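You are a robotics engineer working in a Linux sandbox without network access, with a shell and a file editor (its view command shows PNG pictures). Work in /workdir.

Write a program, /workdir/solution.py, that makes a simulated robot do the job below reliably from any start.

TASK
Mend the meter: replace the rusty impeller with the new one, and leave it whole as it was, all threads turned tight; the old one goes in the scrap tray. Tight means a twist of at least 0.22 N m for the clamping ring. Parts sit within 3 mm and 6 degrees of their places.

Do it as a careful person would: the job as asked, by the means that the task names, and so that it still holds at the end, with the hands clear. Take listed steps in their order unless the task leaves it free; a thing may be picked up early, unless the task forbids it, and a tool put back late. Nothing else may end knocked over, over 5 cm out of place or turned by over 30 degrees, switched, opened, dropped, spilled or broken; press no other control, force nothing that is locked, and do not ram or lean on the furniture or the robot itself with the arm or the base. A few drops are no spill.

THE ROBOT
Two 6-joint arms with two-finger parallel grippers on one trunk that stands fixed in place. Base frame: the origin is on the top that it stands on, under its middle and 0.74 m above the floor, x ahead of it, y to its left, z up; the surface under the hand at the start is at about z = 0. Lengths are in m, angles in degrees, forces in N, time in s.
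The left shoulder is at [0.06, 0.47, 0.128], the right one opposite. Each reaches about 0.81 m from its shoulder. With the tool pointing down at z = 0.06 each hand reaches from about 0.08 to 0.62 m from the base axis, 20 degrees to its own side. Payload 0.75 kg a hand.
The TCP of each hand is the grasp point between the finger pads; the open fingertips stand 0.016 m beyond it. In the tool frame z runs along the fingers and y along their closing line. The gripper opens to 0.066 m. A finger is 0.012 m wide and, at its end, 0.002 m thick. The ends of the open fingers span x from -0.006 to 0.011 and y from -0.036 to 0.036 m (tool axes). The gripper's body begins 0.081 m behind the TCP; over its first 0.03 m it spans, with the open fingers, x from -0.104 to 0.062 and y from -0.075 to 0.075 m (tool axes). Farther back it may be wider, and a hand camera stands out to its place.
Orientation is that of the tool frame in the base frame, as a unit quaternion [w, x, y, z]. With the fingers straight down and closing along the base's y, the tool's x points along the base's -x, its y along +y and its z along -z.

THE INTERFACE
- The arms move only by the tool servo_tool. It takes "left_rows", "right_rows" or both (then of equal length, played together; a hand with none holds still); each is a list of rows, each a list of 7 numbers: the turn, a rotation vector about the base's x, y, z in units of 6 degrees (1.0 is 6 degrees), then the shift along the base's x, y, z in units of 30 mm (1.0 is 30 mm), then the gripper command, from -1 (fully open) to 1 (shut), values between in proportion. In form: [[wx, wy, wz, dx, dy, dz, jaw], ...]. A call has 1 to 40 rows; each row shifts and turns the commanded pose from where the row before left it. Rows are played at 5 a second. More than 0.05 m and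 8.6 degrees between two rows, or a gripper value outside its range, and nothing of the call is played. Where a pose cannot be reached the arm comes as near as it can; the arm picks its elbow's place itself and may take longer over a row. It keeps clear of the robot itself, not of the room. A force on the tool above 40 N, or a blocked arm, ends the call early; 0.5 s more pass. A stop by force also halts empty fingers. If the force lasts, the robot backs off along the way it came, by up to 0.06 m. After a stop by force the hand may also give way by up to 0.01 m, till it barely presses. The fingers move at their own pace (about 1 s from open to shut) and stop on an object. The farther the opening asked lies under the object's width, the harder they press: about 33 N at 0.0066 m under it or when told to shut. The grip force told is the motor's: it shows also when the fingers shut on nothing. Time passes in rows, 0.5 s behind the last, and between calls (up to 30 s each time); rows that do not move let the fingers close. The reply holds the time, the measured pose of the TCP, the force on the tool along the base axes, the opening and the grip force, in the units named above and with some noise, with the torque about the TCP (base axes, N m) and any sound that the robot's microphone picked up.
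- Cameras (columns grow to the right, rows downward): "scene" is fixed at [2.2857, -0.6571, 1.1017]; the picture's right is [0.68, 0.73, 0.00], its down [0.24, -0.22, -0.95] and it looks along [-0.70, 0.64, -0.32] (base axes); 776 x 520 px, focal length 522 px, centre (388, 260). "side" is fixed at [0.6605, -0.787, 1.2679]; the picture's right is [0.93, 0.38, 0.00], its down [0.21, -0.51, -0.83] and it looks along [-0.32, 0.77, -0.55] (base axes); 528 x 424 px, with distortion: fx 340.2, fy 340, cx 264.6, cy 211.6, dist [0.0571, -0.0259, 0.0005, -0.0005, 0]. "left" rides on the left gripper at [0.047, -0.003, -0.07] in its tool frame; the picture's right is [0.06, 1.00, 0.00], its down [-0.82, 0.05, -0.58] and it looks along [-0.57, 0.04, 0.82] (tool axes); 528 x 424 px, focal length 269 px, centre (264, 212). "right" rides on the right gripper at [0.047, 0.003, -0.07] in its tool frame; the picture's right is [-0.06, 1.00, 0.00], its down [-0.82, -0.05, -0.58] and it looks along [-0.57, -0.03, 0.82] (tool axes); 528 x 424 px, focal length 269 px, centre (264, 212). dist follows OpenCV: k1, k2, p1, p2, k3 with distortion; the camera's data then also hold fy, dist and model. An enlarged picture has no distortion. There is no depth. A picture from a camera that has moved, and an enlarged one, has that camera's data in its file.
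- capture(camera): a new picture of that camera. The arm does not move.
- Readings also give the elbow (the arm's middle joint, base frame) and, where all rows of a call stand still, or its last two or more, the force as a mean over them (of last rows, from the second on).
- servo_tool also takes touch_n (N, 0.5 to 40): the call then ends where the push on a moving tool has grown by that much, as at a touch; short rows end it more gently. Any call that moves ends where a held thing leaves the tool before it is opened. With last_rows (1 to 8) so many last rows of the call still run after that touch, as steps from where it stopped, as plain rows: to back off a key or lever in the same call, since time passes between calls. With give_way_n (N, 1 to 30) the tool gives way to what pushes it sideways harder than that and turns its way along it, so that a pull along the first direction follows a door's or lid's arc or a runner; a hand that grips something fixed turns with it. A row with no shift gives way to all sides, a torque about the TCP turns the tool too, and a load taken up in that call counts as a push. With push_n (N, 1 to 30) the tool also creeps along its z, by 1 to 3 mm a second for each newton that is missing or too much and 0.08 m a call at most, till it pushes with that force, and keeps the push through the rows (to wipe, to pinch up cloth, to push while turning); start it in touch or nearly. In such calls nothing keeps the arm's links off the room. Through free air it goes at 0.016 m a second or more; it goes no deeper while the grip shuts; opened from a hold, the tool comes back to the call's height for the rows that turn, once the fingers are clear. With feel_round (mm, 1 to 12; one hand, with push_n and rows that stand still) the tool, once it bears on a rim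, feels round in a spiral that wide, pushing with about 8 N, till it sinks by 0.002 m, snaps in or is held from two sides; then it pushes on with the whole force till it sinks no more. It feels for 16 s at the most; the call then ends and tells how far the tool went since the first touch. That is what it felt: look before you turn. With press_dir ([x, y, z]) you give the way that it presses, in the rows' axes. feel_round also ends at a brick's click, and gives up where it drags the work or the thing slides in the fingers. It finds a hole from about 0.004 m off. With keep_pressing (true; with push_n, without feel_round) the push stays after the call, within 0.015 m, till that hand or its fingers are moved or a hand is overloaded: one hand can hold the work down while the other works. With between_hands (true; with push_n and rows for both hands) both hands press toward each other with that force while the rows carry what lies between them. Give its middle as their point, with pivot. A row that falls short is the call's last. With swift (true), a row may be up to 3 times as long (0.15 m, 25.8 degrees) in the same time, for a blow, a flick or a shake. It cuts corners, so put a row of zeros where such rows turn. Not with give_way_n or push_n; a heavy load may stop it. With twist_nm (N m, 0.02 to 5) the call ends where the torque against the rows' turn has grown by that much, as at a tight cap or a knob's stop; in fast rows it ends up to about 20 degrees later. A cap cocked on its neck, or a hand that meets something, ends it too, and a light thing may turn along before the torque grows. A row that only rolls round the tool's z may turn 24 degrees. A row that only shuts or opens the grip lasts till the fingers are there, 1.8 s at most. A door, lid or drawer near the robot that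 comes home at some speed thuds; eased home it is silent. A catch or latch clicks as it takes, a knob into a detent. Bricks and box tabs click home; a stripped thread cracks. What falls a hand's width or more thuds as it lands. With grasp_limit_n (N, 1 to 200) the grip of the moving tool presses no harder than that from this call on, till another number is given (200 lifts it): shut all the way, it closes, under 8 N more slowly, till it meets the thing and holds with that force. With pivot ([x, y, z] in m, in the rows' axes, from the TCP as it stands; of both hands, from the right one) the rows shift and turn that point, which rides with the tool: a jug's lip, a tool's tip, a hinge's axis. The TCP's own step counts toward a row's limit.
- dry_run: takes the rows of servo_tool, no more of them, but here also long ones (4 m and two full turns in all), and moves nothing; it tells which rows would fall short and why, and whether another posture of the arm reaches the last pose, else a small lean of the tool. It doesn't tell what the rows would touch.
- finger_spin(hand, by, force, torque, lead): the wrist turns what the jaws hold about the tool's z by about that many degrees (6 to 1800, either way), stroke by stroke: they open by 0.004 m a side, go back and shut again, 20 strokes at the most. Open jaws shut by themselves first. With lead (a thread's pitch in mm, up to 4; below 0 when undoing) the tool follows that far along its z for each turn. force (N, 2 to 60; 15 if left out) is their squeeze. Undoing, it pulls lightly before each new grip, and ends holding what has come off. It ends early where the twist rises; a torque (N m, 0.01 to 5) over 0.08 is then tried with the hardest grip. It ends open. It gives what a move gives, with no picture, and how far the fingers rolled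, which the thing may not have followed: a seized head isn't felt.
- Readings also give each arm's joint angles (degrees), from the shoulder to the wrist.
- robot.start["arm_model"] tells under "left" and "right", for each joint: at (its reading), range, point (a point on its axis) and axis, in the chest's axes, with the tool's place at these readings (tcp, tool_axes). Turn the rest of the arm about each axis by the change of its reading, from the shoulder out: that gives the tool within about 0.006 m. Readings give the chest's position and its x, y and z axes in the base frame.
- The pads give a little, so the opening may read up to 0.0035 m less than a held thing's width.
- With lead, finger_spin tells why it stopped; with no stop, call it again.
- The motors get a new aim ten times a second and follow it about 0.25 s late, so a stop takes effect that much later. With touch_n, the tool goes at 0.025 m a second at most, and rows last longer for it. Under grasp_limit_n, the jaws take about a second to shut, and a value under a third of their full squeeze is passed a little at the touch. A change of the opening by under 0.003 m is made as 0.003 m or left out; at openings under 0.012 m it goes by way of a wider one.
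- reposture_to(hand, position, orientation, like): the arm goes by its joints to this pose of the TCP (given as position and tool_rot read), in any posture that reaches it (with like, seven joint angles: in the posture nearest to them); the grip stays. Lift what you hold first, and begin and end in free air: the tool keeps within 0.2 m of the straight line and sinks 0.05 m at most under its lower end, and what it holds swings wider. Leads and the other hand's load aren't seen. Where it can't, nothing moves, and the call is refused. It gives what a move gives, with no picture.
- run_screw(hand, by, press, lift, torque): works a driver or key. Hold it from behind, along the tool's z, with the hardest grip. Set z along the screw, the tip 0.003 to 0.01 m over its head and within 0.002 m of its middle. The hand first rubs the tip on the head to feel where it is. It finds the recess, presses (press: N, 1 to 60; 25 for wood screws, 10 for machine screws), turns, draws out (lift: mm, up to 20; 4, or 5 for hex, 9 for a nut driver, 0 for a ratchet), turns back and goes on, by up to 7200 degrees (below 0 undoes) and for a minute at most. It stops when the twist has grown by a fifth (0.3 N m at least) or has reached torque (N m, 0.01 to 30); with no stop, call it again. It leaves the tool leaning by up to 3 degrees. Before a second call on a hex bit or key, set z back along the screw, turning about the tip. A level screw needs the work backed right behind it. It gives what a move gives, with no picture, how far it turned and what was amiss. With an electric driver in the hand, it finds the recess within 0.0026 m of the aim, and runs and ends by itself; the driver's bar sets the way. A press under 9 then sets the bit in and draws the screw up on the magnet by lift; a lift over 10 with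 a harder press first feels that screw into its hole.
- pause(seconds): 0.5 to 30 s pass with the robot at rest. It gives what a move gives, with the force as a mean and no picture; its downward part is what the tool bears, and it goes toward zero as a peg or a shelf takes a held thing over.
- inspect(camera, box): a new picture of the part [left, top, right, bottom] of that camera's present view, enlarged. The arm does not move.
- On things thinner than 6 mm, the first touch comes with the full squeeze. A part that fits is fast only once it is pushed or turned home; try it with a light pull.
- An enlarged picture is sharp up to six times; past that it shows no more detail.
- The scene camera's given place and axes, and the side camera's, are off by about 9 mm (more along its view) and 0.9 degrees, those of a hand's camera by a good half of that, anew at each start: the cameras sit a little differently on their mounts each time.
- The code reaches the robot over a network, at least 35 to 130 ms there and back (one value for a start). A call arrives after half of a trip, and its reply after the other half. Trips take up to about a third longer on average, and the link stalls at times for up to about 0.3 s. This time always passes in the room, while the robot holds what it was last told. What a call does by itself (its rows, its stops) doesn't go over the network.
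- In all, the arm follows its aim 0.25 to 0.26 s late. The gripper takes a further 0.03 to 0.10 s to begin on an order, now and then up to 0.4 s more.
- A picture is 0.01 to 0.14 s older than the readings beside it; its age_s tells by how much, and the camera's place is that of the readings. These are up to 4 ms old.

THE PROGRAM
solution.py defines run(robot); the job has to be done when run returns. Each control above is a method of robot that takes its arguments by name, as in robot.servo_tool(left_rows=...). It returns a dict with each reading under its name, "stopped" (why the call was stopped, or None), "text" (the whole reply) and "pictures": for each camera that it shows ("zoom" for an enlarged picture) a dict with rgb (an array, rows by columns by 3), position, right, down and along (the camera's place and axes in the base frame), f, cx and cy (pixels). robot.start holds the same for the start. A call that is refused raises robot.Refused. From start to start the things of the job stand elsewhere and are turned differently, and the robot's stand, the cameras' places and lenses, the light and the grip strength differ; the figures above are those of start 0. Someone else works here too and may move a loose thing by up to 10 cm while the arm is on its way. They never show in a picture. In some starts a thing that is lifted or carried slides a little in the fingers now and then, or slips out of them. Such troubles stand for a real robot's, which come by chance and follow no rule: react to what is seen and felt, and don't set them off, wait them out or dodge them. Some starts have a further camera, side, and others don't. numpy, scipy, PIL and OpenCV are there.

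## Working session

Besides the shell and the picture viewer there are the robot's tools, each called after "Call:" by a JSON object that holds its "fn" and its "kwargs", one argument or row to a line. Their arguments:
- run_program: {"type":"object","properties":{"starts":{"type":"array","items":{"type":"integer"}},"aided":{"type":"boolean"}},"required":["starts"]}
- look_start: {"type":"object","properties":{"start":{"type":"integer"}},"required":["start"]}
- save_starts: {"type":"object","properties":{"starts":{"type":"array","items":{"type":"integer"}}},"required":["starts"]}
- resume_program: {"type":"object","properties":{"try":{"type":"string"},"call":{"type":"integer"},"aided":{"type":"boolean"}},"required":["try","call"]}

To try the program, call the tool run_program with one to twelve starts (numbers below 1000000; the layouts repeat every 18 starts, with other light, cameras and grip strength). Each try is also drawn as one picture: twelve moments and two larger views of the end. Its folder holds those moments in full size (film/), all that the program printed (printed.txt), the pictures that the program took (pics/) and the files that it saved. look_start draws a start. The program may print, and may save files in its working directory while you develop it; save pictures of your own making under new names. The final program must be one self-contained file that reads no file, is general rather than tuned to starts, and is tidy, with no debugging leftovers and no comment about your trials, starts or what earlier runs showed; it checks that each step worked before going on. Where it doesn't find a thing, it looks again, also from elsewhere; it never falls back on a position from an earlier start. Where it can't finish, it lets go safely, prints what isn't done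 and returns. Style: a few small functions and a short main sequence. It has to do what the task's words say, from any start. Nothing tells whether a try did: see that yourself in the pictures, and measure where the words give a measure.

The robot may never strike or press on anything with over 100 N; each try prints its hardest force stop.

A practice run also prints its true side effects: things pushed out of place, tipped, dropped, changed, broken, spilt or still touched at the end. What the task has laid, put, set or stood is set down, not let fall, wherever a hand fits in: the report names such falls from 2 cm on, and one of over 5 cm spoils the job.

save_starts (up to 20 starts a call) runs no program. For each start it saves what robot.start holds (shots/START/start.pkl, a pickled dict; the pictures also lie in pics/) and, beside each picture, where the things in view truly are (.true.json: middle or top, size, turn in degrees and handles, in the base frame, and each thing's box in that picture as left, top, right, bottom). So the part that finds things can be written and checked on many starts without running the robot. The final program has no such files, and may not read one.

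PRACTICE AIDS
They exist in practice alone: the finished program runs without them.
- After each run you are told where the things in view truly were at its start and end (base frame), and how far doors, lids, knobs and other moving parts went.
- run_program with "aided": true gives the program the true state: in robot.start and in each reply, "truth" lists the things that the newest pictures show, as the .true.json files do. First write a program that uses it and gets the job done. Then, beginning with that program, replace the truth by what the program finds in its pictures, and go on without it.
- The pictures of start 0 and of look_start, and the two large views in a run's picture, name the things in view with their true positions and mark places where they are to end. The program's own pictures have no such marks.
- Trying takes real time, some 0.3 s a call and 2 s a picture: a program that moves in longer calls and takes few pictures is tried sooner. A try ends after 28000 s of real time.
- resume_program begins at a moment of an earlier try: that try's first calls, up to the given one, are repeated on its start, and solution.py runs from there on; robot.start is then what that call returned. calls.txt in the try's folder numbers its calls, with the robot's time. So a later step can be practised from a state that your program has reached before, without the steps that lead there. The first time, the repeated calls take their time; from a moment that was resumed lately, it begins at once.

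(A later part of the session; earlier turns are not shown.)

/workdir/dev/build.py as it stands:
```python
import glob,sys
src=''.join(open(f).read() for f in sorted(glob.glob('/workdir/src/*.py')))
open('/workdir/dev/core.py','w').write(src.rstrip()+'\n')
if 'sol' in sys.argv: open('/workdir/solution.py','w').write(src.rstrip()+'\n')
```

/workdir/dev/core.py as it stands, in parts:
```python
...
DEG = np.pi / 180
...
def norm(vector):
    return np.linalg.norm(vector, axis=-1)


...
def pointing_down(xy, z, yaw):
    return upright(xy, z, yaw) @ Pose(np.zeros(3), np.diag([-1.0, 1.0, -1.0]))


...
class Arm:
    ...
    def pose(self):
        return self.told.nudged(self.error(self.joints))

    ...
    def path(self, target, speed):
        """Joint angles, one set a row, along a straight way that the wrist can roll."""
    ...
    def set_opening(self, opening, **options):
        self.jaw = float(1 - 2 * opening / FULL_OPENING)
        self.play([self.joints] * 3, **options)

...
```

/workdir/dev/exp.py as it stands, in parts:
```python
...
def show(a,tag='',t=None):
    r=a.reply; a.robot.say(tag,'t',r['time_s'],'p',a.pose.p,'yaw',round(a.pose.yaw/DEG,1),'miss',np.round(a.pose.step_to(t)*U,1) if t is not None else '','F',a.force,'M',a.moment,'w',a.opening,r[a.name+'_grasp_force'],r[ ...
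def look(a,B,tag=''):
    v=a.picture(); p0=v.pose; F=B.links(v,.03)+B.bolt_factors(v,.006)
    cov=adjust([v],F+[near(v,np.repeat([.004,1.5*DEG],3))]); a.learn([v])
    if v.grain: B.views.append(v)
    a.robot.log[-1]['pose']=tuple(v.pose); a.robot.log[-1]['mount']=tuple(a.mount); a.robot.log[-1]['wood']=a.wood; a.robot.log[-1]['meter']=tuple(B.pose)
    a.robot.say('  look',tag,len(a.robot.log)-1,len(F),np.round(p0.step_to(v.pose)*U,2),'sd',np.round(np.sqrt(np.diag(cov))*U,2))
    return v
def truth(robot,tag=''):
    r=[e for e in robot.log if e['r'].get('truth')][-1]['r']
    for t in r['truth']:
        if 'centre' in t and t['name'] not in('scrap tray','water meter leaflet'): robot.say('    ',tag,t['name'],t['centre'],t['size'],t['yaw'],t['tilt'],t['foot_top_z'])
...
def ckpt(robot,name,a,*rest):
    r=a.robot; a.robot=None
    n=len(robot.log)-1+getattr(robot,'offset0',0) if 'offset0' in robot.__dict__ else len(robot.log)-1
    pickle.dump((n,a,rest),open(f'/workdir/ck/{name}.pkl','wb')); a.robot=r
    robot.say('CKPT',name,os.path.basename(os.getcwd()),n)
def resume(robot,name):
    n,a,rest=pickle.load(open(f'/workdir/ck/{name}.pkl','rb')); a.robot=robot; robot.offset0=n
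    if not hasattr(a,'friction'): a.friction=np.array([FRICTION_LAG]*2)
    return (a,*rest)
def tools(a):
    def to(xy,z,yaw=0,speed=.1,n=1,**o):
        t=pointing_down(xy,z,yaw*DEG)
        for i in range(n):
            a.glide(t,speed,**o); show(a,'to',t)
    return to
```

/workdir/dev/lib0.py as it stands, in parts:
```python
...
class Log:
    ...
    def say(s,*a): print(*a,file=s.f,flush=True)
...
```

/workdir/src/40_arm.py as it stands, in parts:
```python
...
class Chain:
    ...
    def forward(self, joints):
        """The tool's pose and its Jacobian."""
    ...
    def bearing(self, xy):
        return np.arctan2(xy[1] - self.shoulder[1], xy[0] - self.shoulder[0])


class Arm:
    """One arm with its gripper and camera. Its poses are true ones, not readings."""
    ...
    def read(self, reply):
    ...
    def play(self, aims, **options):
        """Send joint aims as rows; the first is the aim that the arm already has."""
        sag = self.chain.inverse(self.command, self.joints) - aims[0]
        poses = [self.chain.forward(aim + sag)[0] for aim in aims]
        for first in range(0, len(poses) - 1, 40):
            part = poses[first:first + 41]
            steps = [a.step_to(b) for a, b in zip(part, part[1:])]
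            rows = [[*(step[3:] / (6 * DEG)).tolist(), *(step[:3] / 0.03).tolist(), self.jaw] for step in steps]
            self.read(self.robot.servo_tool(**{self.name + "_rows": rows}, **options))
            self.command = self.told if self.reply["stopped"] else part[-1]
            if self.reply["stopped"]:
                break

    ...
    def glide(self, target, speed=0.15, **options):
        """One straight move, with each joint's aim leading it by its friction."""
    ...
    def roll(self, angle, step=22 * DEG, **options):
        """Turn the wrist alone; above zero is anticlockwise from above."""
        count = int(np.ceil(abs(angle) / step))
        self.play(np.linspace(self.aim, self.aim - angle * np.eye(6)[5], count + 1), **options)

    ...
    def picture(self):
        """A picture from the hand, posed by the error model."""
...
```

```bash
cd /workdir; grep -v -E "impeller|register|hood|sealing" runs/017_start0/log.txt | cut -c1-200
```

```text
to t 392.2 p [0.2436 0.0002 0.1076] yaw 158.6 miss [ 1.4 -0.2  2.4  0.4  0.1 -0.6] F [1.1 3.5 3.6] M [-0.1   0.07 -0.04] w 0.0569 33.1  
to t 393.2 p [ 0.246  -0.0003  0.0975] yaw 158.1 miss [-1.   0.3  0.5  0.3 -0.1 -0.1] F [0.9 2.5 3.2] M [-0.1  -0.03 -0.01] w 0.0569 32.9  
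to t 394.1 p [ 0.2457 -0.0006  0.0914] yaw 158.0 miss [-0.7  0.6 -0.4  0.4 -0.2 -0. ] F [0.9 2.2 2.3] M [-0.12 -0.04  0.05] w 0.0569 33.3  
to t 395.1 p [ 0.2461 -0.0003  0.0863] yaw 157.7 miss [-1.1  0.3 -0.3  0.1 -0.1  0.3] F [2.8 4.6 2.1] M [-0.09  0.1   0.11] w 0.0569 33.2  
to t 396.0 p [ 0.2461 -0.0016  0.0812] yaw 157.5 miss [-1.1  1.6 -0.2  0.1  0.1  0.5] F [2.4 5.  6.3] M [-0.16  0.03 -0.01] w 0.0565 31.1  
to t 397.0 p [ 0.246  -0.0016  0.0811] yaw 157.7 miss [-1.   1.6 -5.1  0.2  0.3  0.3] F [4.  9.2 8.4] M [-0.53  0.33 -0.17] w 0.0565 31.5  
  look  7 6 [ 0.83  0.78 -0.24 -0.12  0.2   0.24] sd [0.09 0.07 0.06 0.02 0.02 0.01]
      clamping ring [0.245, 0.0, 0.071] [0.058, 0.058, 0.016] 78.0 0 [0.063, 0.079]
turn t 400.5 p [0.2443 0.0007 0.08  ] yaw -20.7 miss  F [ 0.5 -4.5  2.5] M [-0.69  0.23  0.14] w 0.0565 31.5  

  look  9 6 [-0.38 -0.43  0.24  0.03 -0.02  0.14] sd [0.09 0.09 0.07 0.02 0.02 0.01]
      clamping ring [0.245, 0.0, 0.07] [0.058, 0.058, 0.016] -100.0 0 [0.062, 0.078]
open t 402.0 p [0.2437 0.003  0.0802] yaw -21.4 miss  F [0.9 1.6 1.6] M [-0.03 -0.03  0.08] w 0.066 0.1  
rollback t 404.3 p [ 0.2429 -0.0011  0.0779] yaw 157.5 miss  F [ -4.  -10.1  -0.6] M [ 0.11 -0.02 -0.07] w 0.066 0.1  
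to t 405.1 p [0.2439 0.0009 0.0813] yaw 158.4 miss [ 1.1 -0.9 -2.3 -0.1  0.  -0.4] F [ -5.8 -12.9  -1.8] M [ 0.15  0.   -0.14] w 0.066 0.1  
to t 406.0 p [ 0.2422 -0.0036  0.0729] yaw 158.6 miss [ 2.8  3.6  4.1  0.7 -0.2 -0.6] F [1.4 5.7 3. ] M [-0.12  0.07 -0.12] w 0.066 0.1  
shut t 407.7 p [0.2433 0.     0.0727] yaw 158.6 miss  F [1.3 3.4 1. ] M [0.18 0.03 0.01] w 0.0562 32.8  
turn t 410.9 p [ 0.2464 -0.0005  0.072 ] yaw -20.6 miss  F [ 6.1 10.1  1.9] M [-0.04 -0.02  0.11] w 0.0562 32.4  

  look  16 6 [ 0.02 -0.03 -0.03 -0.    0.    0.03] sd [0.1  0.1  0.07 0.02 0.03 0.02]
      clamping ring [0.245, 0.0, 0.069] [0.058, 0.058, 0.016] 80.0 0 [0.061, 0.077]
open t 412.3 p [ 0.2449 -0.0023  0.0704] yaw -21.0 miss  F [3.4 6.7 0.7] M [ 0.05 -0.08  0.09] w 0.066 0.0  
rollback t 414.8 p [ 0.2501 -0.0078  0.071 ] yaw 157.4 miss  F [-0.4 -6.1 -0.1] M [-0.14 -0.02 -0.16] w 0.066 0.2  
to t 416.1 p [0.241  0.0005 0.077 ] yaw 158.5 miss [ 4.  -0.5  2.   0.1 -0.3 -0.5] F [ -3.9 -10.   -1.9] M [ 0.06 -0.15 -0.02] w 0.066 0.1  
to t 416.9 p [0.2405 0.0016 0.0779] yaw 158.8 miss [ 4.5 -1.6 -0.9  0.  -0.2 -0.8] F [ -4.2 -10.6  -3.2] M [ 0.14 -0.07 -0.1 ] w 0.066 0.0  
shut t 418.5 p [0.2402 0.0015 0.078 ] yaw 158.7 miss  F [-4.4 -9.5  0.3] M [ 0.53 -0.13  0.  ] w 0.0574 32.7  
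turn t 422.1 p [ 0.2503 -0.0016  0.0774] yaw -21.0 miss  F [ 2.1 -2.4  1. ] M [ 0.42 -0.31  0.25] w 0.0572 33.1  

  look  23 6 [ 0.13  0.09  0.21  0.05  0.02 -0.14] sd [0.09 0.1  0.07 0.02 0.02 0.02]
      clamping ring [0.245, 0.0, 0.069] [0.058, 0.058, 0.016] -71.0 0 [0.061, 0.077]
open t 423.5 p [0.2446 0.0046 0.0773] yaw -21.3 miss  F [ 4.6 10.2  1.4] M [-0.16  0.05  0.13] w 0.066 0.1  
rollback t 425.9 p [0.2436 0.0026 0.0787] yaw 157.9 miss  F [-0.9 -5.  -0.5] M [-0.06  0.1  -0.07] w 0.066 0.1  
to t 426.6 p [0.2449 0.0008 0.0778] yaw 158.2 miss [ 0.1 -0.8  1.2  0.1 -0.1 -0.2] F [ 4.9 13.  -0.2] M [ 0.17 -0.01 -0.11] w 0.066 0.0  
to t 427.4 p [ 0.2441 -0.0013  0.0752] yaw 158.4 miss [ 0.9  1.3  1.8  0.6 -0.2 -0.4] F [ 3.6 13.  -0.1] M [-0.01  0.03  0.  ] w 0.066 0.1  
shut t 429.1 p [ 0.245  -0.0004  0.0748] yaw 158.3 miss  F [ 5.6 12.8  0.3] M [-0.32  0.26  0.01] w 0.0574 32.9  
turn t 432.6 p [0.2454 0.0001 0.0744] yaw -20.8 miss  F [ 6.4 16.6 -1.1] M [-0.52  0.16  0.13] w 0.0574 33.2  

  look  30 6 [ 0.09 -0.05  0.23 -0.03  0.06  0.03] sd [0.09 0.1  0.07 0.02 0.02 0.02]
      clamping ring [0.245, 0.0, 0.068] [0.058, 0.058, 0.016] 111.0 0 [0.06, 0.076]
open t 434.1 p [ 0.2445 -0.0018  0.0747] yaw -21.4 miss  F [ 4.2  8.8 -1.2] M [0.18 0.03 0.13] w 0.066 0.1  
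rollback t 436.4 p [ 0.2475 -0.0064  0.0749] yaw 157.4 miss  F [-1.8 -6.9 -4.1] M [ 0.1  -0.07 -0.12] w 0.066 0.1  
to t 437.4 p [ 0.2439 -0.0007  0.0797] yaw 158.4 miss [ 1.1  0.7 -0.7  0.2  0.1 -0.4] F [ -4.2 -12.5  -2.6] M [-0.06 -0.05 -0.09] w 0.066 0.1  
to t 438.1 p [ 0.2441 -0.0002  0.0783] yaw 158.4 miss [ 0.9  0.2 -1.3  0.2  0.1 -0.4] F [ -5.1 -13.5  -1.1] M [-0.1   0.1   0.03] w 0.066 0.1  
shut t 439.5 p [ 0.2441 -0.0003  0.0783] yaw 158.4 miss  F [-2.9 -7.7  2.9] M [ 0.38 -0.27 -0.03] w 0.0565 33.0  
turn t 453.6 p [ 0.2463 -0.0003  0.0775] yaw -21.4 miss  F [-1.2 -7.1  2.9] M [ 0.55 -0.13  0.2 ] w 0.0565 33.0  

  look  38 6 [ 0.15  0.24 -0.42 -0.01 -0.06 -0.11] sd [0.09 0.09 0.06 0.02 0.02 0.02]
      clamping ring [0.245, 0.0, 0.067] [0.058, 0.058, 0.016] -56.0 0 [0.059, 0.075]
open t 455.1 p [0.2453 0.0019 0.0773] yaw -21.6 miss  F [-2.3 -7.2 -0.8] M [-0.15  0.13  0.13] w 0.066 0.1  
rollback t 457.5 p [0.2453 0.0017 0.0775] yaw 157.6 miss  F [-1.5 -5.7  0.3] M [-0.11  0.01 -0.08] w 0.066 0.0  
to t 458.4 p [0.2448 0.0002 0.0774] yaw 158.3 miss [ 0.2 -0.2  1.6  0.  -0.  -0.3] F [ 5.3 14.7  0.3] M [-0.13 -0.01 -0.13] w 0.066 0.1  
to t 459.1 p [0.2448 0.0003 0.0777] yaw 158.5 miss [ 0.2 -0.3 -0.7 -0.1  0.  -0.5] F [ 4.2 13.4  0.1] M [-0.15 -0.03 -0.13] w 0.066 0.1  
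shut t 460.3 p [ 0.2445 -0.0003  0.0773] yaw 158.5 miss  F [ 5.6 16.5  1.2] M [-0.75  0.13 -0.07] w 0.0565 32.2  
turn t 472.8 p [ 0.2461 -0.0001  0.0767] yaw -21.6 miss  F [ 4.4 11.5  0.1] M [-0.55  0.11  0.15] w 0.0565 32.9  

  look  46 6 [-0.06 -0.05 -0.12 -0.03 -0.02  0.03] sd [0.09 0.09 0.08 0.02 0.02 0.02]
      clamping ring [0.245, 0.0, 0.066] [0.058, 0.058, 0.016] 124.0 0 [0.058, 0.074]
open t 474.4 p [0.2457 0.0001 0.0767] yaw -21.7 miss  F [ 5.4 13.8 -0.1] M [-0.17 -0.01  0.04] w 0.066 0.0  
rollback t 476.7 p [ 0.2441 -0.0038  0.0781] yaw 157.4 miss  F [-3.2 -8.3 -2.5] M [ 0.12 -0.05 -0.09] w 0.066 0.1  
to t 477.5 p [ 0.246  -0.0001  0.0809] yaw 158.1 miss [-1.   0.1 -1.9 -0.1  0.3 -0.1] F [ -4.4 -14.2  -0.6] M [ 0.08  0.   -0.1 ] w 0.066 0.0  
to t 478.5 p [0.2452 0.0004 0.0775] yaw 158.3 miss [-0.2 -0.4 -0.5 -0.1  0.2 -0.3] F [1.  2.9 4.2] M [-0.15  0.   -0.11] w 0.066 0.1  
shut t 479.8 p [ 0.245  -0.0005  0.0763] yaw 158.3 miss  F [1.7 4.1 7.6] M [-0.54  0.18 -0.16] w 0.0565 32.7  
turn t 483.3 p [ 0.2447 -0.0003  0.076 ] yaw 125.8 miss  F [1.9 5.3 0.8] M [-0.25  0.18 -0.39] w 0.0565 33.2 stopped in row 9 (right hand): the torque grew by the amount asked; the commanded pose is n
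1381, -0.269, 0.3452]
right joints allow a turn about the tool's z of: [230.0, -120.0]
chest position: [0.0001, -0.0, 0.1279]
chest axes: [[1.0, 0.0, 0.0], [0.0, 1.0, 0.0], [0.0, 0.0, 1.0]]
stopped in row 9 (right hand): the torque grew by the amount asked; the commanded pose is now the measured one
  look  53 6 [-0.12 -0.49 -0.02  0.05  0.03  0.02] sd [0.19 0.12 0.1  0.03 0.04 0.03]
      clamping ring [0.245, 0.0, 0.066] [0.058, 0.058, 0.016] 91.0 0 [0.058, 0.074]
CKPT nearly 017_start0 393
turn t 486.3 p [ 0.2445 -0.0007  0.0761] yaw 125.6 miss  F [2.7 1.6 0.9] M [-0.36  0.46  0.36] w 0.0565 33.5  
turn t 487.1 p [ 0.2445 -0.0007  0.0761] yaw 124.3 miss  F [ 0.7  0.2 -2. ] M [-0.18  0.31  0.4 ] w 0.0565 33.2  
turn t 487.8 p [ 0.2445 -0.0007  0.0761] yaw 122.9 miss  F [1.7 3.2 1.6] M [-0.34  0.43  0.41] w 0.0565 33.1  
turn t 488.6 p [ 0.2446 -0.0007  0.076 ] yaw 121.5 miss  F [ 1.1 -0.5 -1. ] M [-0.2   0.34  0.48] w 0.0565 33.0  
turn t 489.3 p [ 0.2445 -0.0007  0.076 ] yaw 119.9 miss  F [ 1.   2.3 -0.6] M [-0.21  0.31  0.46] w 0.0565 33.2  
turn t 490.1 p [ 0.2445 -0.0007  0.076 ] yaw 118.3 miss  F [ 0.6 -1.2 -0.9] M [-0.16  0.33  0.5 ] w 0.0565 33.2  
turn t 490.9 p [ 0.2445 -0.0007  0.076 ] yaw 117.1 miss  F [2.6 3.1 0.5] M [-0.14  0.3   0.53] w 0.0565 32.7  
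turn t 491.7 p [ 0.2445 -0.0007  0.076 ] yaw 115.4 miss  F [ 2.3  2.7 -0.4] M [-0.18  0.32  0.57] w 0.0565 33.0  
turn t 492.4 p [ 0.2445 -0.0007  0.076 ] yaw 114.0 miss  F [ 1.8  2.2 -0.9] M [-0.18  0.3   0.52] w 0.0565 32.9  
turn t 493.2 p [ 0.2444 -0.0006  0.076 ] yaw 112.5 miss  F [ 1.6  2.  -0.5] M [-0.19  0.34  0.52] w 0.0565 33.3  
turn t 494.0 p [ 0.2445 -0.0006  0.076 ] yaw 111.2 miss  F [2.2 2.6 0.2] M [-0.11  0.3   0.67] w 0.0565 33.4  
turn t 494.7 p [ 0.2445 -0.0007  0.076 ] yaw 110.3 miss  F [ 1.8  0.7 -1. ] M [0.01 0.2  0.86] w 0.0566 32.5  
  look  67 6 [-0.34  0.01 -0.03 -0.03 -0.08 -0.06] sd [0.18 0.13 0.11 0.04 0.04 0.03]
      clamping ring [0.245, 0.0, 0.066] [0.058, 0.058, 0.016] 77.0 0 [0.058, 0.074]
CKPT tight 017_start0 407
```

```bash
cd /workdir; cat > solution.py <<'EOF'
import sys; sys.path.insert(0,'/workdir/dev')
from exp import *
@main
def run(robot):
    a,B=resume(robot,'tight'); M=(.245,0); to=tools(a)
    a.set_opening(.066); show(a,'open'); y=a.pose.yaw/DEG
    to(a.pose.p,.11,y,.05); to(M,.15,0); look(a,B); truth(robot)
    def down(xy,z,yaw=0,extra=()):
        for dz,v in ((.022,.06),(.011,.03),(.005,.02),(0,.02),*extra): to(xy,z+dz,yaw,v)
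    for P,zb,zm,hover in (((.22,-.201),.023,.097,.135),((.342,-.16),.05,.1,.175)):
        to(P,.15); to(P,zb+.06); look(a,B); down(P,zb); a.set_opening(0); show(a,'shut'); look(a,B); truth(robot)
        to(P,hover+.01); to(M,hover+.01); to(M,hover,0,.04); look(a,B); truth(robot)
        if zb>.03: to(M,.162,0,.03); to(M,.155,0,.02); to(M,.147,0,.02); to(M,.135,0,.03); look(a,B); truth(robot)
        down(M,zm,0,((-.005,.02),)); look(a,B); truth(robot)
        if zb>.03:
            robot.pause(seconds=.5); ckpt(robot,'hoodon',a,B)
            for dz in (.01,.02,.03): to(M,zm-dz,0,.03); robot.say(a.reply['text'][-200:]); look(a,B); truth(robot)
            to(M,a.pose.p[2]+.001,0,.03)
        a.set_opening(.066); show(a,'open'); to(M,.13,0,.05); to(M,.16); look(a,B); truth(robot)
EOF
```

```text
(no output)
```

Call:
{"fn": "resume_program", "kwargs": {
  "try": "017_start0",
  "call": 407,
  "aided": true
}}

```text
start 0: the program crashed; ended at 561 s after 59 calls; force stops 0; side effects: wm hood is still touched; picture: runs/018_start0/film.png
truly, at the start (base frame, m): new impeller middle [0.141, -0.167, 0.025], turned 99.0 degrees; meter register middle [0.245, 0.0, 0.087], turned 90.0 degrees; meter hood middle [0.245, 0.0, 0.077], turned 90.0 degrees; scrap top [0.02, 0.14, 0.004], turned 90.0 degrees; scrap tray middle [0.02, 0.14, 0.015], turned 90.0 degrees
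truly, at the end (base frame, m): sealing plate middle [0.245, 0.0, 0.07], turned 89.0 degrees; meter register middle [0.245, 0.0, 0.087], turned 90.0 degrees; clamping ring middle [0.245, 0.0, 0.066], turned 77.0 degrees; meter hood middle [0.245, 0.0, 0.077], turned 90.0 degrees; rusty impeller middle [0.251, -0.289, 0.025], turned 91.0 degrees; scrap top [0.02, 0.14, 0.004], turned 90.0 degrees; scrap tray middle [0.02, 0.14, 0.015], turned 90.0 degrees; water meter leaflet middle [-0.184, -0.03, 0.133], turned 90.0 degrees
Traceback (most recent call last):
  File "/workdir/dev/exp.py", line 35, in run
    try: go(robot)
         ~~^^^^^^^
  File "solution.py", line 18, in run
    to(M,a.pose.p[2]+.001,0,.03)
    ~~^^^^^^^^^^^^^^^^^^^^^^^^^^
  File "/workdir/dev/exp.py", line 52, in to
    a.glide(t,speed,**o); show(a,'to',t)
    ~~~~~~~^^^^^^^^^^^^^
  File "/workdir/dev/core.py", line 496, in glide
    self.play(aims, **options)
    ~~~~~~~~~^^^^^^^^^^^^^^^^^
  File "/workdir/dev/core.py", line 474, in play
    self.read(self.robot.servo_tool(**{self.name + "_rows": rows}, **options))
              ~~~~~~~~~~~~~~~~~~~~~^^^^^^^^^^^^^^^^^^^^^^^^^^^^^^^^^^^^^^^^^^
  File "/workdir/dev/lib0.py", line 20, in call
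    r=getattr(s.robot,n)(**kw)
Refused: row 1 steps farther than a row can; nothing moved
```

```bash
cd /workdir; grep -v -E "impeller|sealing" runs/018_start0/log.txt | cut -c1-170
```

```text
open t 497.9 p [ 0.2444 -0.0009  0.076 ] yaw 108.5 miss  F [1.8 3.6 0.5] M [0.04 0.05 0.04] w 0.066 0.1  
to t 499.2 p [0.244  0.0015 0.108 ] yaw 108.6 miss [ 0.4 -2.4  2.   0.2  0.1 -0. ] F [-0.3 -0.6 -5.2] M [ 0.09 -0.1  -0.12] w 0.066 0.0  
to t 503.0 p [0.2446 0.0015 0.1622] yaw 0.6 miss [  0.4  -1.5 -12.2   1.4  -0.1  -0.6] F [ -6.2 -15.2  -5.7] M [ 0.13 -0.09  0.05] w 0.066 0.1  
  look  4 7 [ 0.14  0.08 -0.16  0.05 -0.    0.05] sd [0.07 0.11 0.05 0.02 0.01 0.01]
      meter register [0.22, -0.201, 0.013] [0.048, 0.048, 0.026] 90.0 0 [0.0, 0.026]
      clamping ring [0.245, 0.0, 0.066] [0.058, 0.058, 0.016] 77.0 0 [0.058, 0.074]
      meter hood [0.342, -0.16, 0.027] [0.065, 0.065, 0.054] 90.0 0 [0.0, 0.054]
to t 506.2 p [ 0.2124 -0.2093  0.1468] yaw -0.9 miss [ 7.6  8.3  3.2 -0.4  0.4  0.9] F [3.7 8.4 2.3] M [-0.13  0.03 -0.07] w 0.066 0.1  
to t 507.5 p [ 0.2176 -0.206   0.0838] yaw -0.7 miss [ 2.4  5.  -0.8 -0.   0.2  0.7] F [0.2 2.3 3.8] M [-0.07  0.11 -0.17] w 0.066 0.1  
  look  7 6 [-0.36  0.65 -0.15 -0.13 -0.06  0.06] sd [0.04 0.09 0.04 0.03 0.01 0.01]
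to t 509.2 p [ 0.2198 -0.2021  0.0453] yaw -0.3 miss [ 0.2  1.1 -0.3  0.3  0.1  0.3] F [-0.6  2.2  4.4] M [-0.08  0.11 -0.1 ] w 0.066 0.1  
to t 510.2 p [ 0.2203 -0.2015  0.0336] yaw -0.2 miss [-0.3  0.5  0.4  0.2  0.3  0.2] F [1.4 1.4 3.9] M [-0.07  0.1  -0.07] w 0.066 0.1  
to t 511.1 p [ 0.2205 -0.201   0.0279] yaw 0.3 miss [-0.5  0.   0.1  0.4  0.1 -0.3] F [1.7 2.3 2.9] M [-0.08  0.1  -0.03] w 0.066 0.2  
to t 512.1 p [ 0.2198 -0.2008  0.0234] yaw 0.1 miss [ 0.2 -0.2 -0.4 -0.   0.1 -0.1] F [0.2 1.9 5. ] M [-0.13 -0.01 -0.08] w 0.066 0.0  
shut t 513.5 p [ 0.2196 -0.2016  0.0223] yaw 0.2 miss  F [1.3 2.4 5.6] M [-0.2   0.13 -0.02] w 0.0469 33.3  
  look  13 5 [ 0.47  0.38  1.03 -0.12  0.27 -0.05] sd [0.1  0.22 0.09 0.09 0.04 0.04]
      meter register [0.22, -0.203, 0.013] [0.048, 0.048, 0.026] 90.0 0 [0.0, 0.026]
      clamping ring [0.245, 0.0, 0.066] [0.058, 0.058, 0.016] 77.0 0 [0.058, 0.074]
      meter hood [0.342, -0.16, 0.027] [0.065, 0.065, 0.054] 90.0 0 [0.0, 0.054]
to t 515.8 p [ 0.2241 -0.1942  0.1454] yaw 0.5 miss [-4.1 -6.8 -0.4 -0.8  0.3 -0.5] F [ 0.5 -1.2 -6.8] M [ 0.05 -0.08 -0.07] w 0.0469 33.4  
to t 518.5 p [0.2498 0.0008 0.1399] yaw 1.0 miss [-4.8 -0.8  5.1  0.5 -0.9 -1. ] F [ -5.8 -15.3  -4.8] M [ 0.08 -0.07  0.13] w 0.0469 33.2  
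to t 519.2 p [ 0.244  -0.0005  0.1304] yaw -0.1 miss [ 1.   0.5  4.6  1.2 -0.4  0.1] F [ 7.3 16.5  2. ] M [-0.11  0.09  0.14] w 0.0469 32.9  
  look  17 7 [ 0.29 -0.35 -0.23  0.09  0.01 -0.03] sd [0.05 0.11 0.03 0.02 0.01 0.01]
      meter register [0.245, -0.001, 0.121] [0.048, 0.048, 0.026] 90.0 1 [0.107, 0.135]
      clamping ring [0.245, 0.0, 0.066] [0.058, 0.058, 0.016] 77.0 0 [0.058, 0.074]
      meter hood [0.342, -0.16, 0.027] [0.065, 0.065, 0.054] 90.0 0 [0.0, 0.054]
to t 520.3 p [ 0.2443 -0.002   0.1191] yaw -0.2 miss [ 0.7  2.  -0.1 -0.1  0.   0.2] F [ 6.1 15.7  0.5] M [-0.05  0.09  0.07] w 0.0469 32.9  
to t 521.3 p [0.2444 0.0002 0.1085] yaw -0.2 miss [ 0.6 -0.2 -0.5 -0.2 -0.1  0.2] F [1.  2.4 3.2] M [-0.11 -0.02 -0.01] w 0.0469 33.7  
to t 522.2 p [0.2444 0.0001 0.1024] yaw -0.2 miss [ 0.6 -0.1 -0.4 -0.2 -0.1  0.2] F [-0.3  2.5  2.5] M [-0.16  0.03 -0.07] w 0.0469 32.5  
to t 523.2 p [0.2447 0.0004 0.0963] yaw -0.2 miss [ 0.3 -0.4  0.7 -0.2 -0.1  0.2] F [1.3 3.6 5.6] M [-0.15 -0.08 -0.06] w 0.0469 33.1  
to t 524.2 p [0.2447 0.0004 0.0962] yaw -0.1 miss [ 0.3 -0.4 -4.2 -0.2 -0.1  0.1] F [ 3.2  8.3 12. ] M [-0.4   0.19 -0.22] w 0.0469 33.0  
  look  23 6 [-0.37  0.1  -0.12 -0.1  -0.09  0.01] sd [0.07 0.12 0.07 0.02 0.02 0.02]
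      meter register [0.245, 0.0, 0.087] [0.048, 0.048, 0.026] 90.0 0 [0.074, 0.1]
      clamping ring [0.245, 0.0, 0.066] [0.058, 0.058, 0.016] 77.0 0 [0.058, 0.074]
      meter hood [0.342, -0.16, 0.027] [0.065, 0.065, 0.054] 90.0 0 [0.0, 0.054]
open t 526.1 p [0.2445 0.0004 0.0962] yaw -0.0 miss  F [-0.1  0.1 -0.4] M [0.06 0.05 0.  ] w 0.0659 0.0  
to t 527.4 p [ 0.2453 -0.0003  0.1201] yaw 0.1 miss [-0.3  0.3  9.9  0.5  0.1 -0.1] F [-1.  -0.6 -5.4] M [ 0.1  -0.13 -0.15] w 0.0659 0.0  
to t 528.4 p [0.2458 0.0026 0.1604] yaw 0.7 miss [-0.8 -2.6 -0.4 -0.1  0.  -0.7] F [-0.1 -1.4 -5. ] M [ 0.07 -0.09 -0.12] w 0.0659 0.1  
  look  27 7 [ 0.19  0.09 -0.24  0.08  0.04 -0.01] sd [0.07 0.11 0.05 0.02 0.01 0.01]
      meter register [0.245, 0.0, 0.087] [0.048, 0.048, 0.026] 90.0 0 [0.074, 0.1]
      clamping ring [0.245, 0.0, 0.066] [0.058, 0.058, 0.016] 77.0 0 [0.058, 0.074]
      meter hood [0.342, -0.16, 0.027] [0.065, 0.065, 0.054] 90.0 0 [0.0, 0.054]
to t 531.3 p [ 0.3351 -0.1659  0.1506] yaw -0.9 miss [ 6.9  5.9 -0.6 -0.4  0.1  0.9] F [7.6 8.8 1.1] M [-0.05  0.14 -0.13] w 0.0659 0.1  
to t 532.4 p [ 0.3409 -0.1626  0.1068] yaw -0.1 miss [ 1.1  2.6  3.2  0.5 -0.2  0.1] F [-0.3  2.   3.8] M [-0.1   0.05 -0.09] w 0.0659 0.1  
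  look  30 5 [-0.68  1.37  0.04 -0.21  0.02 -0.06] sd [0.11 0.13 0.08 0.03 0.03 0.01]
to t 534.0 p [ 0.3415 -0.1604  0.0727] yaw 0.0 miss [ 0.5  0.4 -0.7  0.3  0.2 -0. ] F [1.4 2.5 4.3] M [-0.04  0.09 -0.13] w 0.0659 0.1  
to t 535.1 p [ 0.3412 -0.1601  0.0602] yaw 0.0 miss [ 0.8  0.1  0.8  0.4  0.1 -0. ] F [1.7 1.6 3.2] M [-0.03  0.09 -0.07] w 0.0659 0.1  
to t 536.0 p [ 0.3414 -0.1594  0.0553] yaw 0.1 miss [ 0.6 -0.6 -0.3 -0.3  0.2 -0.1] F [0.4 2.5 3.6] M [-0.15  0.03 -0.09] w 0.0659 0.1  
to t 537.0 p [ 0.3413 -0.1593  0.0505] yaw 0.1 miss [ 0.7 -0.7 -0.5 -0.3  0.2 -0.1] F [0.3 1.8 3. ] M [-0.14  0.06 -0.02] w 0.0659 0.1  
shut t 538.3 p [ 0.3413 -0.1593  0.0497] yaw 0.1 miss  F [1.4 1.5 4.7] M [ 0.04  0.05 -0.05] w 0.0548 32.7  
  look  36 5 [-0.14  0.01  0.27  0.02 -0.04 -0.01] sd [0.07 0.13 0.08 0.04 0.03 0.02]
      meter register [0.245, 0.0, 0.087] [0.048, 0.048, 0.026] 90.0 0 [0.074, 0.1]
      clamping ring [0.245, 0.0, 0.066] [0.058, 0.058, 0.016] 77.0 0 [0.058, 0.074]
      meter hood [0.342, -0.161, 0.027] [0.065, 0.065, 0.054] 90.0 0 [0.0, 0.054]
to t 540.7 p [ 0.3451 -0.154   0.1856] yaw 0.5 miss [-3.1 -6.  -0.6 -0.9  0.1 -0.5] F [-1.1 -0.7 -5.6] M [ 0.02 -0.11 -0.12] w 0.0548 32.8  
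to t 543.4 p [0.2494 0.0012 0.1875] yaw 1.3 miss [-4.4 -1.2 -2.5  0.7 -0.4 -1.3] F [ -5.9 -16.   -6.1] M [0.15 0.04 0.1 ] w 0.0548 33.1  
to t 544.4 p [ 0.2458 -0.0028  0.1732] yaw -0.4 miss [-0.8  2.8  1.8  0.3 -0.2  0.4] F [ 7.8 16.8  3.1] M [-0.11  0.04  0.14] w 0.0548 32.7  
  look  40 8 [ 0.14 -0.16 -0.22  0.06  0.01 -0.04] sd [0.06 0.12 0.04 0.02 0.01 0.01]
      meter register [0.245, 0.0, 0.087] [0.048, 0.048, 0.026] 90.0 0 [0.074, 0.1]
      clamping ring [0.245, 0.0, 0.066] [0.058, 0.058, 0.016] 77.0 0 [0.058, 0.074]
      meter hood [0.246, -0.003, 0.15] [0.065, 0.065, 0.054] 89.0 1 [0.122, 0.178]
to t 545.7 p [ 0.2435 -0.0003  0.1606] yaw -0.2 miss [ 1.5  0.3  1.4  0.4 -0.2  0.2] F [1.6 2.1 3.3] M [-0.11  0.1   0.04] w 0.0548 32.8  
to t 546.7 p [0.2438 0.0011 0.1538] yaw -0.2 miss [ 1.2 -1.1  1.2  0.1 -0.2  0.2] F [ 5.1 17.5  3.9] M [-0.12  0.03 -0.08] w 0.0548 32.8  
to t 547.6 p [0.2436 0.0001 0.1498] yaw 0.0 miss [ 1.4 -0.1 -2.8 -0.4  0.1 -0. ] F [ 6.3 17.4  3. ] M [-0.12  0.04 -0.14] w 0.0548 32.9  
to t 548.8 p [ 0.2436 -0.0012  0.1372] yaw -0.0 miss [ 1.4  1.2 -2.2  0.1  0.   0. ] F [-0.3  1.3  4.6] M [-0.11  0.08 -0.06] w 0.0548 32.8  
  look  45 7 [ 0.09 -0.18  0.14  0.04 -0.01  0.04] sd [0.05 0.11 0.04 0.02 0.01 0.01]
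      meter register [0.245, 0.0, 0.087] [0.048, 0.048, 0.026] 90.0 0 [0.074, 0.1]
      clamping ring [0.245, 0.0, 0.066] [0.058, 0.058, 0.016] 77.0 0 [0.058, 0.074]
      meter hood [0.243, -0.002, 0.114] [0.065, 0.065, 0.054] 90.0 1 [0.087, 0.142]
to t 550.0 p [0.2445 0.0001 0.1226] yaw 0.1 miss [ 0.5 -0.1 -0.6 -0.2  0.2 -0.1] F [1.  2.9 3.8] M [-0.04  0.1  -0.03] w 0.0548 33.1  
to t 551.0 p [0.245  0.0003 0.1105] yaw 0.0 miss [ 0.  -0.3  0.5 -0.1  0.2 -0. ] F [-0.7  2.7  4.7] M [-0.12  0.06  0.04] w 0.0548 33.3  
to t 551.9 p [0.2448 0.0001 0.1037] yaw 0.0 miss [ 0.2 -0.1  1.3 -0.1  0.2 -0. ] F [2.3 5.2 3.1] M [-0.05  0.03  0.06] w 0.0548 32.9  
to t 552.7 p [ 0.2451 -0.0001  0.1012] yaw 0.1 miss [-0.1  0.1 -1.2 -0.2  0.2 -0.1] F [0.4 0.4 7.2] M [ 0.06  0.07 -0.04] w 0.0548 33.1  
to t 553.6 p [0.2452 0.0001 0.101 ] yaw 0.0 miss [-0.2 -0.1 -6.  -0.5  0.3 -0. ] F [ 3.   8.1 11.3] M [-0.23  0.07 -0.03] w 0.0548 32.4  
  look  51 6 [-0.21  0.43  0.   -0.13 -0.02 -0.03] sd [0.06 0.11 0.05 0.02 0.01 0.01]
      meter register [0.245, 0.0, 0.087] [0.048, 0.048, 0.026] 90.0 0 [0.074, 0.1]
      clamping ring [0.245, 0.0, 0.066] [0.058, 0.058, 0.016] 77.0 0 [0.058, 0.074]
      meter hood [0.245, 0.0, 0.078] [0.065, 0.065, 0.054] 90.0 0 [0.051, 0.105]
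CKPT hoodon 018_start0 459
to t 557.0 p [0.2452 0.0006 0.1009] yaw -0.0 miss [ -0.2  -0.6 -10.9  -1.    0.5   0. ] F [ 1.8  5.9 13.6] M [-0.55  0.25 -0.05] w 0.0548 33.3  
[0.1361, -0.2751, 0.3511]
right joints allow a turn about the tool's z of: [100.0, -240.0]
chest position: [0.0001, -0.0, 0.1279]
chest axes: [[1.0, 0.0, 0.0001], [0.0, 1.0, 0.0], [-0.0001, 0.0, 1.0]]
  look  54 6 [-0.22 -0.52 -0.39  0.05 -0.05  0.03] sd [0.07 0.12 0.07 0.02 0.02 0.01]
      meter register [0.245, 0.0, 0.087] [0.048, 0.048, 0.026] 90.0 0 [0.074, 0.1]
      clamping ring [0.245, 0.0, 0.066] [0.058, 0.058, 0.016] 77.0 0 [0.058, 0.074]
      meter hood [0.245, 0.0, 0.078] [0.065, 0.065, 0.054] 90.0 1 [0.051, 0.105]
to t 558.7 p [0.2454 0.0004 0.1003] yaw -0.1 miss [ -0.4  -0.4 -20.3  -1.2   0.5   0.1] F [ -4.9 -12.6  14.4] M [-0.77  0.08 -0.05] w 0.055 33.0  
[0.1361, -0.2751, 0.3511]
right joints allow a turn about the tool's z of: [100.0, -240.0]
chest position: [0.0001, -0.0, 0.1279]
chest axes: [[1.0, 0.0, 0.0001], [0.0, 1.0, 0.0], [-0.0001, 0.0, 1.0]]
  look  56 6 [-0.01  0.11  0.36  0.02  0.06  0.02] sd [0.06 0.11 0.06 0.02 0.02 0.01]
      meter register [0.245, 0.0, 0.087] [0.048, 0.048, 0.026] 90.0 0 [0.074, 0.1]
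      clamping ring [0.245, 0.0, 0.066] [0.058, 0.058, 0.016] 77.0 0 [0.058, 0.074]
      meter hood [0.245, 0.0, 0.078] [0.065, 0.065, 0.054] 90.0 1 [0.051, 0.105]
to t 560.8 p [ 0.2451 -0.0003  0.0992] yaw 0.1 miss [ -0.1   0.3 -29.2  -2.3   1.1  -0.1] F [ -5.6 -12.3  22.8] M [-1.06  0.26  0.02] w 0.055 32.9  
2791, 0.3551]
right joints allow a turn about the tool's z of: [100.0, -240.0]
chest position: [0.0001, -0.0, 0.1279]
chest axes: [[1.0, 0.0, 0.0002], [0.0, 1.0, 0.0], [-0.0002, 0.0, 1.0]]
heard: snap
  look  58 6 [-0.13  0.05 -0.33 -0.01 -0.05  0.02] sd [0.06 0.11 0.06 0.02 0.02 0.01]
      meter register [0.245, 0.0, 0.087] [0.048, 0.048, 0.026] 90.0 0 [0.074, 0.1]
      clamping ring [0.245, 0.0, 0.066] [0.058, 0.058, 0.016] 77.0 0 [0.058, 0.074]
      meter hood [0.245, 0.0, 0.077] [0.065, 0.065, 0.054] 90.0 0 [0.05, 0.104]
```

```bash
cd /workdir; grep -E "sealing|new imp" runs/018_start0/log.txt | tail -3; python3 - <<'EOF'
import pickle,glob
for f in sorted(glob.glob('runs/0[01]*_start0/log.pkl')):
    L=pickle.load(open(f,'rb'))
    for i,e in enumerate(L):
        t=e['r'].get('text','')
        if 'heard' in t: print(f,i,e['name'],[l for l in t.split('\n') if 'heard' in l],{k:v for k,v in e['r'].items() if 'hear' in k or 'sound' in k}, e['r'].get('right_position'))
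print(e['r'].keys())
import json
for s in range(18):
    d={}
    for f in glob.glob(f'shots/{s}/pics/*.true.json'):
        j=json.load(open(f)); j=j if isinstance(j,list) else j.get('things',j)
        for t in j: d[t['name']]=(t.get('size'),t.get('yaw'))
    print(s,{k.split()[-1]:v for k,v in sorted(d.items()) if v[0]})
EOF
```

```text
      sealing plate [0.245, 0.0, 0.07] [0.043, 0.043, 0.028] 89.0 1 [0.055, 0.085]
      sealing plate [0.245, 0.0, 0.07] [0.043, 0.043, 0.028] 89.0 1 [0.055, 0.085]
      sealing plate [0.245, 0.0, 0.07] [0.043, 0.043, 0.028] 89.0 1 [0.055, 0.085]
runs/006_start0/log.pkl 22 servo_tool ['heard: pop'] {'heard': 'pop'} [0.2461, -0.0023, 0.1045]
runs/007_start0/log.pkl 16 servo_tool ['heard: pop'] {'heard': 'pop'} [0.2479, -0.0025, 0.1031]
runs/018_start0/log.pkl 57 servo_tool ['heard: snap'] {'heard': 'snap'} [0.2476, -0.0021, 0.0988]
dict_keys(['stopped', 'text', 'taken', 'truth', 'pictures'])
0 {'hood': ([0.065, 0.065, 0.054], 90.0), 'register': ([0.048, 0.048, 0.026], 90.0), 'impeller': ([0.035, 0.036, 0.05], 99.0), 'scrap': ([0.124, 0.104], 90.0), 'tray': ([0.13, 0.11, 0.03], 90.0)}
1 {'hood': ([0.065, 0.065, 0.054], 90.0), 'register': ([0.048, 0.048, 0.026], 90.0), 'impeller': ([0.035, 0.036, 0.05], -60.0), 'scrap': ([0.124, 0.104], 90.0), 'tray': ([0.13, 0.11, 0.03], 90.0)}
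2 {'hood': ([0.065, 0.065, 0.054], 135.0), 'register': ([0.048, 0.048, 0.026], 135.0), 'impeller': ([0.035, 0.036, 0.05], 50.0), 'scrap': ([0.124, 0.104], 135.0), 'tray': ([0.13, 0.11, 0.03], 135.0)}
3 {'hood': ([0.065, 0.065, 0.054], 90.0), 'register': ([0.048, 0.048, 0.026], 90.0), 'impeller': ([0.035, 0.036, 0.05], 137.0), 'scrap': ([0.124, 0.104], 90.0), 'tray': ([0.13, 0.11, 0.03], 90.0)}
4 {'hood': ([0.065, 0.065, 0.054], 90.0), 'register': ([0.048, 0.048, 0.026], 90.0), 'impeller': ([0.035, 0.036, 0.05], 176.0), 'scrap': ([0.124, 0.104], 90.0), 'tray': ([0.13, 0.11, 0.03], 90.0)}
5 {'hood': ([0.065, 0.065, 0.054], 45.0), 'register': ([0.048, 0.048, 0.026], 45.0), 'impeller': ([0.035, 0.036, 0.05], 90.0), 'scrap': ([0.124, 0.104], 45.0)}
6 {'hood': ([0.065, 0.065, 0.054], 90.0), 'register': ([0.048, 0.048, 0.026], 90.0), 'impeller': ([0.035, 0.036, 0.05], 13.0), 'scrap': ([0.124, 0.104], 90.0), 'tray': ([0.13, 0.11, 0.03], 90.0)}
7 {'hood': ([0.065, 0.065, 0.054], 90.0), 'register': ([0.048, 0.048, 0.026], 90.0), 'impeller': ([0.035, 0.036, 0.05], 142.0), 'scrap': ([0.124, 0.104], 90.0), 'tray': ([0.13, 0.11, 0.03], 90.0)}
8 {'hood': ([0.065, 0.065, 0.054], -45.0), 'register': ([0.048, 0.048, 0.026], -45.0), 'impeller': ([0.035, 0.036, 0.05], -76.0), 'scrap': ([0.124, 0.104], -45.0), 'tray': ([0.13, 0.11, 0.03], -45.0)}
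9 {'hood': ([0.065, 0.065, 0.054], 90.0), 'register': ([0.048, 0.048, 0.026], 90.0), 'impeller': ([0.035, 0.036, 0.05], -89.0), 'scrap': ([0.124, 0.104], 90.0), 'tray': ([0.13, 0.11, 0.03], 90.0)}
10 {'hood': ([0.065, 0.065, 0.054], 90.0), 'register': ([0.048, 0.048, 0.026], 90.0), 'impeller': ([0.035, 0.036, 0.05], -153.0), 'scrap': ([0.124, 0.104], 90.0), 'tray': ([0.13, 0.11, 0.03], 90.0)}
11 {'hood': ([0.065, 0.065, 0.054], 45.0), 'register': ([0.048, 0.048, 0.026], 45.0), 'impeller': ([0.035, 0.036, 0.05], 20.0), 'scrap': ([0.124, 0.104], 45.0), 'tray': ([0.13, 0.11, 0.03], 45.0)}
12 {'hood': ([0.065, 0.065, 0.054], -45.0), 'register': ([0.048, 0.048, 0.026], -45.0), 'impeller': ([0.035, 0.036, 0.05], 89.0), 'scrap': ([0.124, 0.104], -45.0), 'tray': ([0.13, 0.11, 0.03], -45.0)}
13 {'hood': ([0.065, 0.065, 0.054], -135.0), 'register': ([0.048, 0.048, 0.026], -135.0), 'impeller': ([0.035, 0.036, 0.05], -112.0), 'scrap': ([0.124, 0.104], -135.0)}
14 {'hood': ([0.065, 0.065, 0.054], -45.0), 'register': ([0.048, 0.048, 0.026], -45.0), 'impeller': ([0.035, 0.036, 0.05], -7.0), 'scrap': ([0.124, 0.104], -45.0), 'tray': ([0.13, 0.11, 0.03], -45.0)}
15 {'hood': ([0.065, 0.065, 0.054], 90.0), 'register': ([0.048, 0.048, 0.026], 90.0), 'impeller': ([0.035, 0.036, 0.05], -147.0), 'scrap': ([0.124, 0.104], 90.0), 'tray': ([0.13, 0.11, 0.03], 90.0)}
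16 {'hood': ([0.065, 0.065, 0.054], 90.0), 'register': ([0.048, 0.048, 0.026], 90.0), 'impeller': ([0.035, 0.036, 0.05], 97.0), 'tray': ([0.13, 0.11, 0.03], 90.0)}
17 {'hood': ([0.065, 0.065, 0.054], -135.0), 'register': ([0.048, 0.048, 0.026], -135.0), 'impeller': ([0.035, 0.036, 0.05], 21.0), 'scrap': ([0.124, 0.104], -135.0), 'leaflet': ([0.42, 0.193, 0.265], -136.0)}
```

```bash
cd /workdir; python3 - <<'EOF'
s=open('src/40_arm.py').read()
s=s.replace('''        poses = [self.chain.forward(aim + sag)[0] for aim in aims]
''','''        aims = [aims[0]] + [aim for before, after in zip(aims, aims[1:])
                            for aim in np.linspace(before, after, 2 + int(norm((after - before)[:5]) / (5 * DEG)))[1:]]
        poses = [self.chain.forward(aim + sag)[0] for aim in aims]
''')
open('src/40_arm.py','w').write(s)
EOF
python3 dev/build.py; cat > solution.py <<'EOF'
import sys; sys.path.insert(0,'/workdir/dev')
from exp import *
@main
def run(robot):
    arms=[Arm(robot,'left'),Arm(robot,'right')]
    for a,s in zip(arms,(1,-1)):
        a.glide(pointing_down(a.pose.p*[1,1,0]*.7+np.array([.22,.22*s,0])*.3,.32,a.pose.yaw)); show(a)
        xy=(.22,.22*s); a.glide(pointing_down(xy,.32,a.chain.bearing(xy)+s*150*DEG)); show(a)
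    for a,s in zip(arms,(1,-1)):
        for k in range(6):
            if k: a.roll(-s*60*DEG)
            a.picture()
EOF
```

```text
(no output)
```

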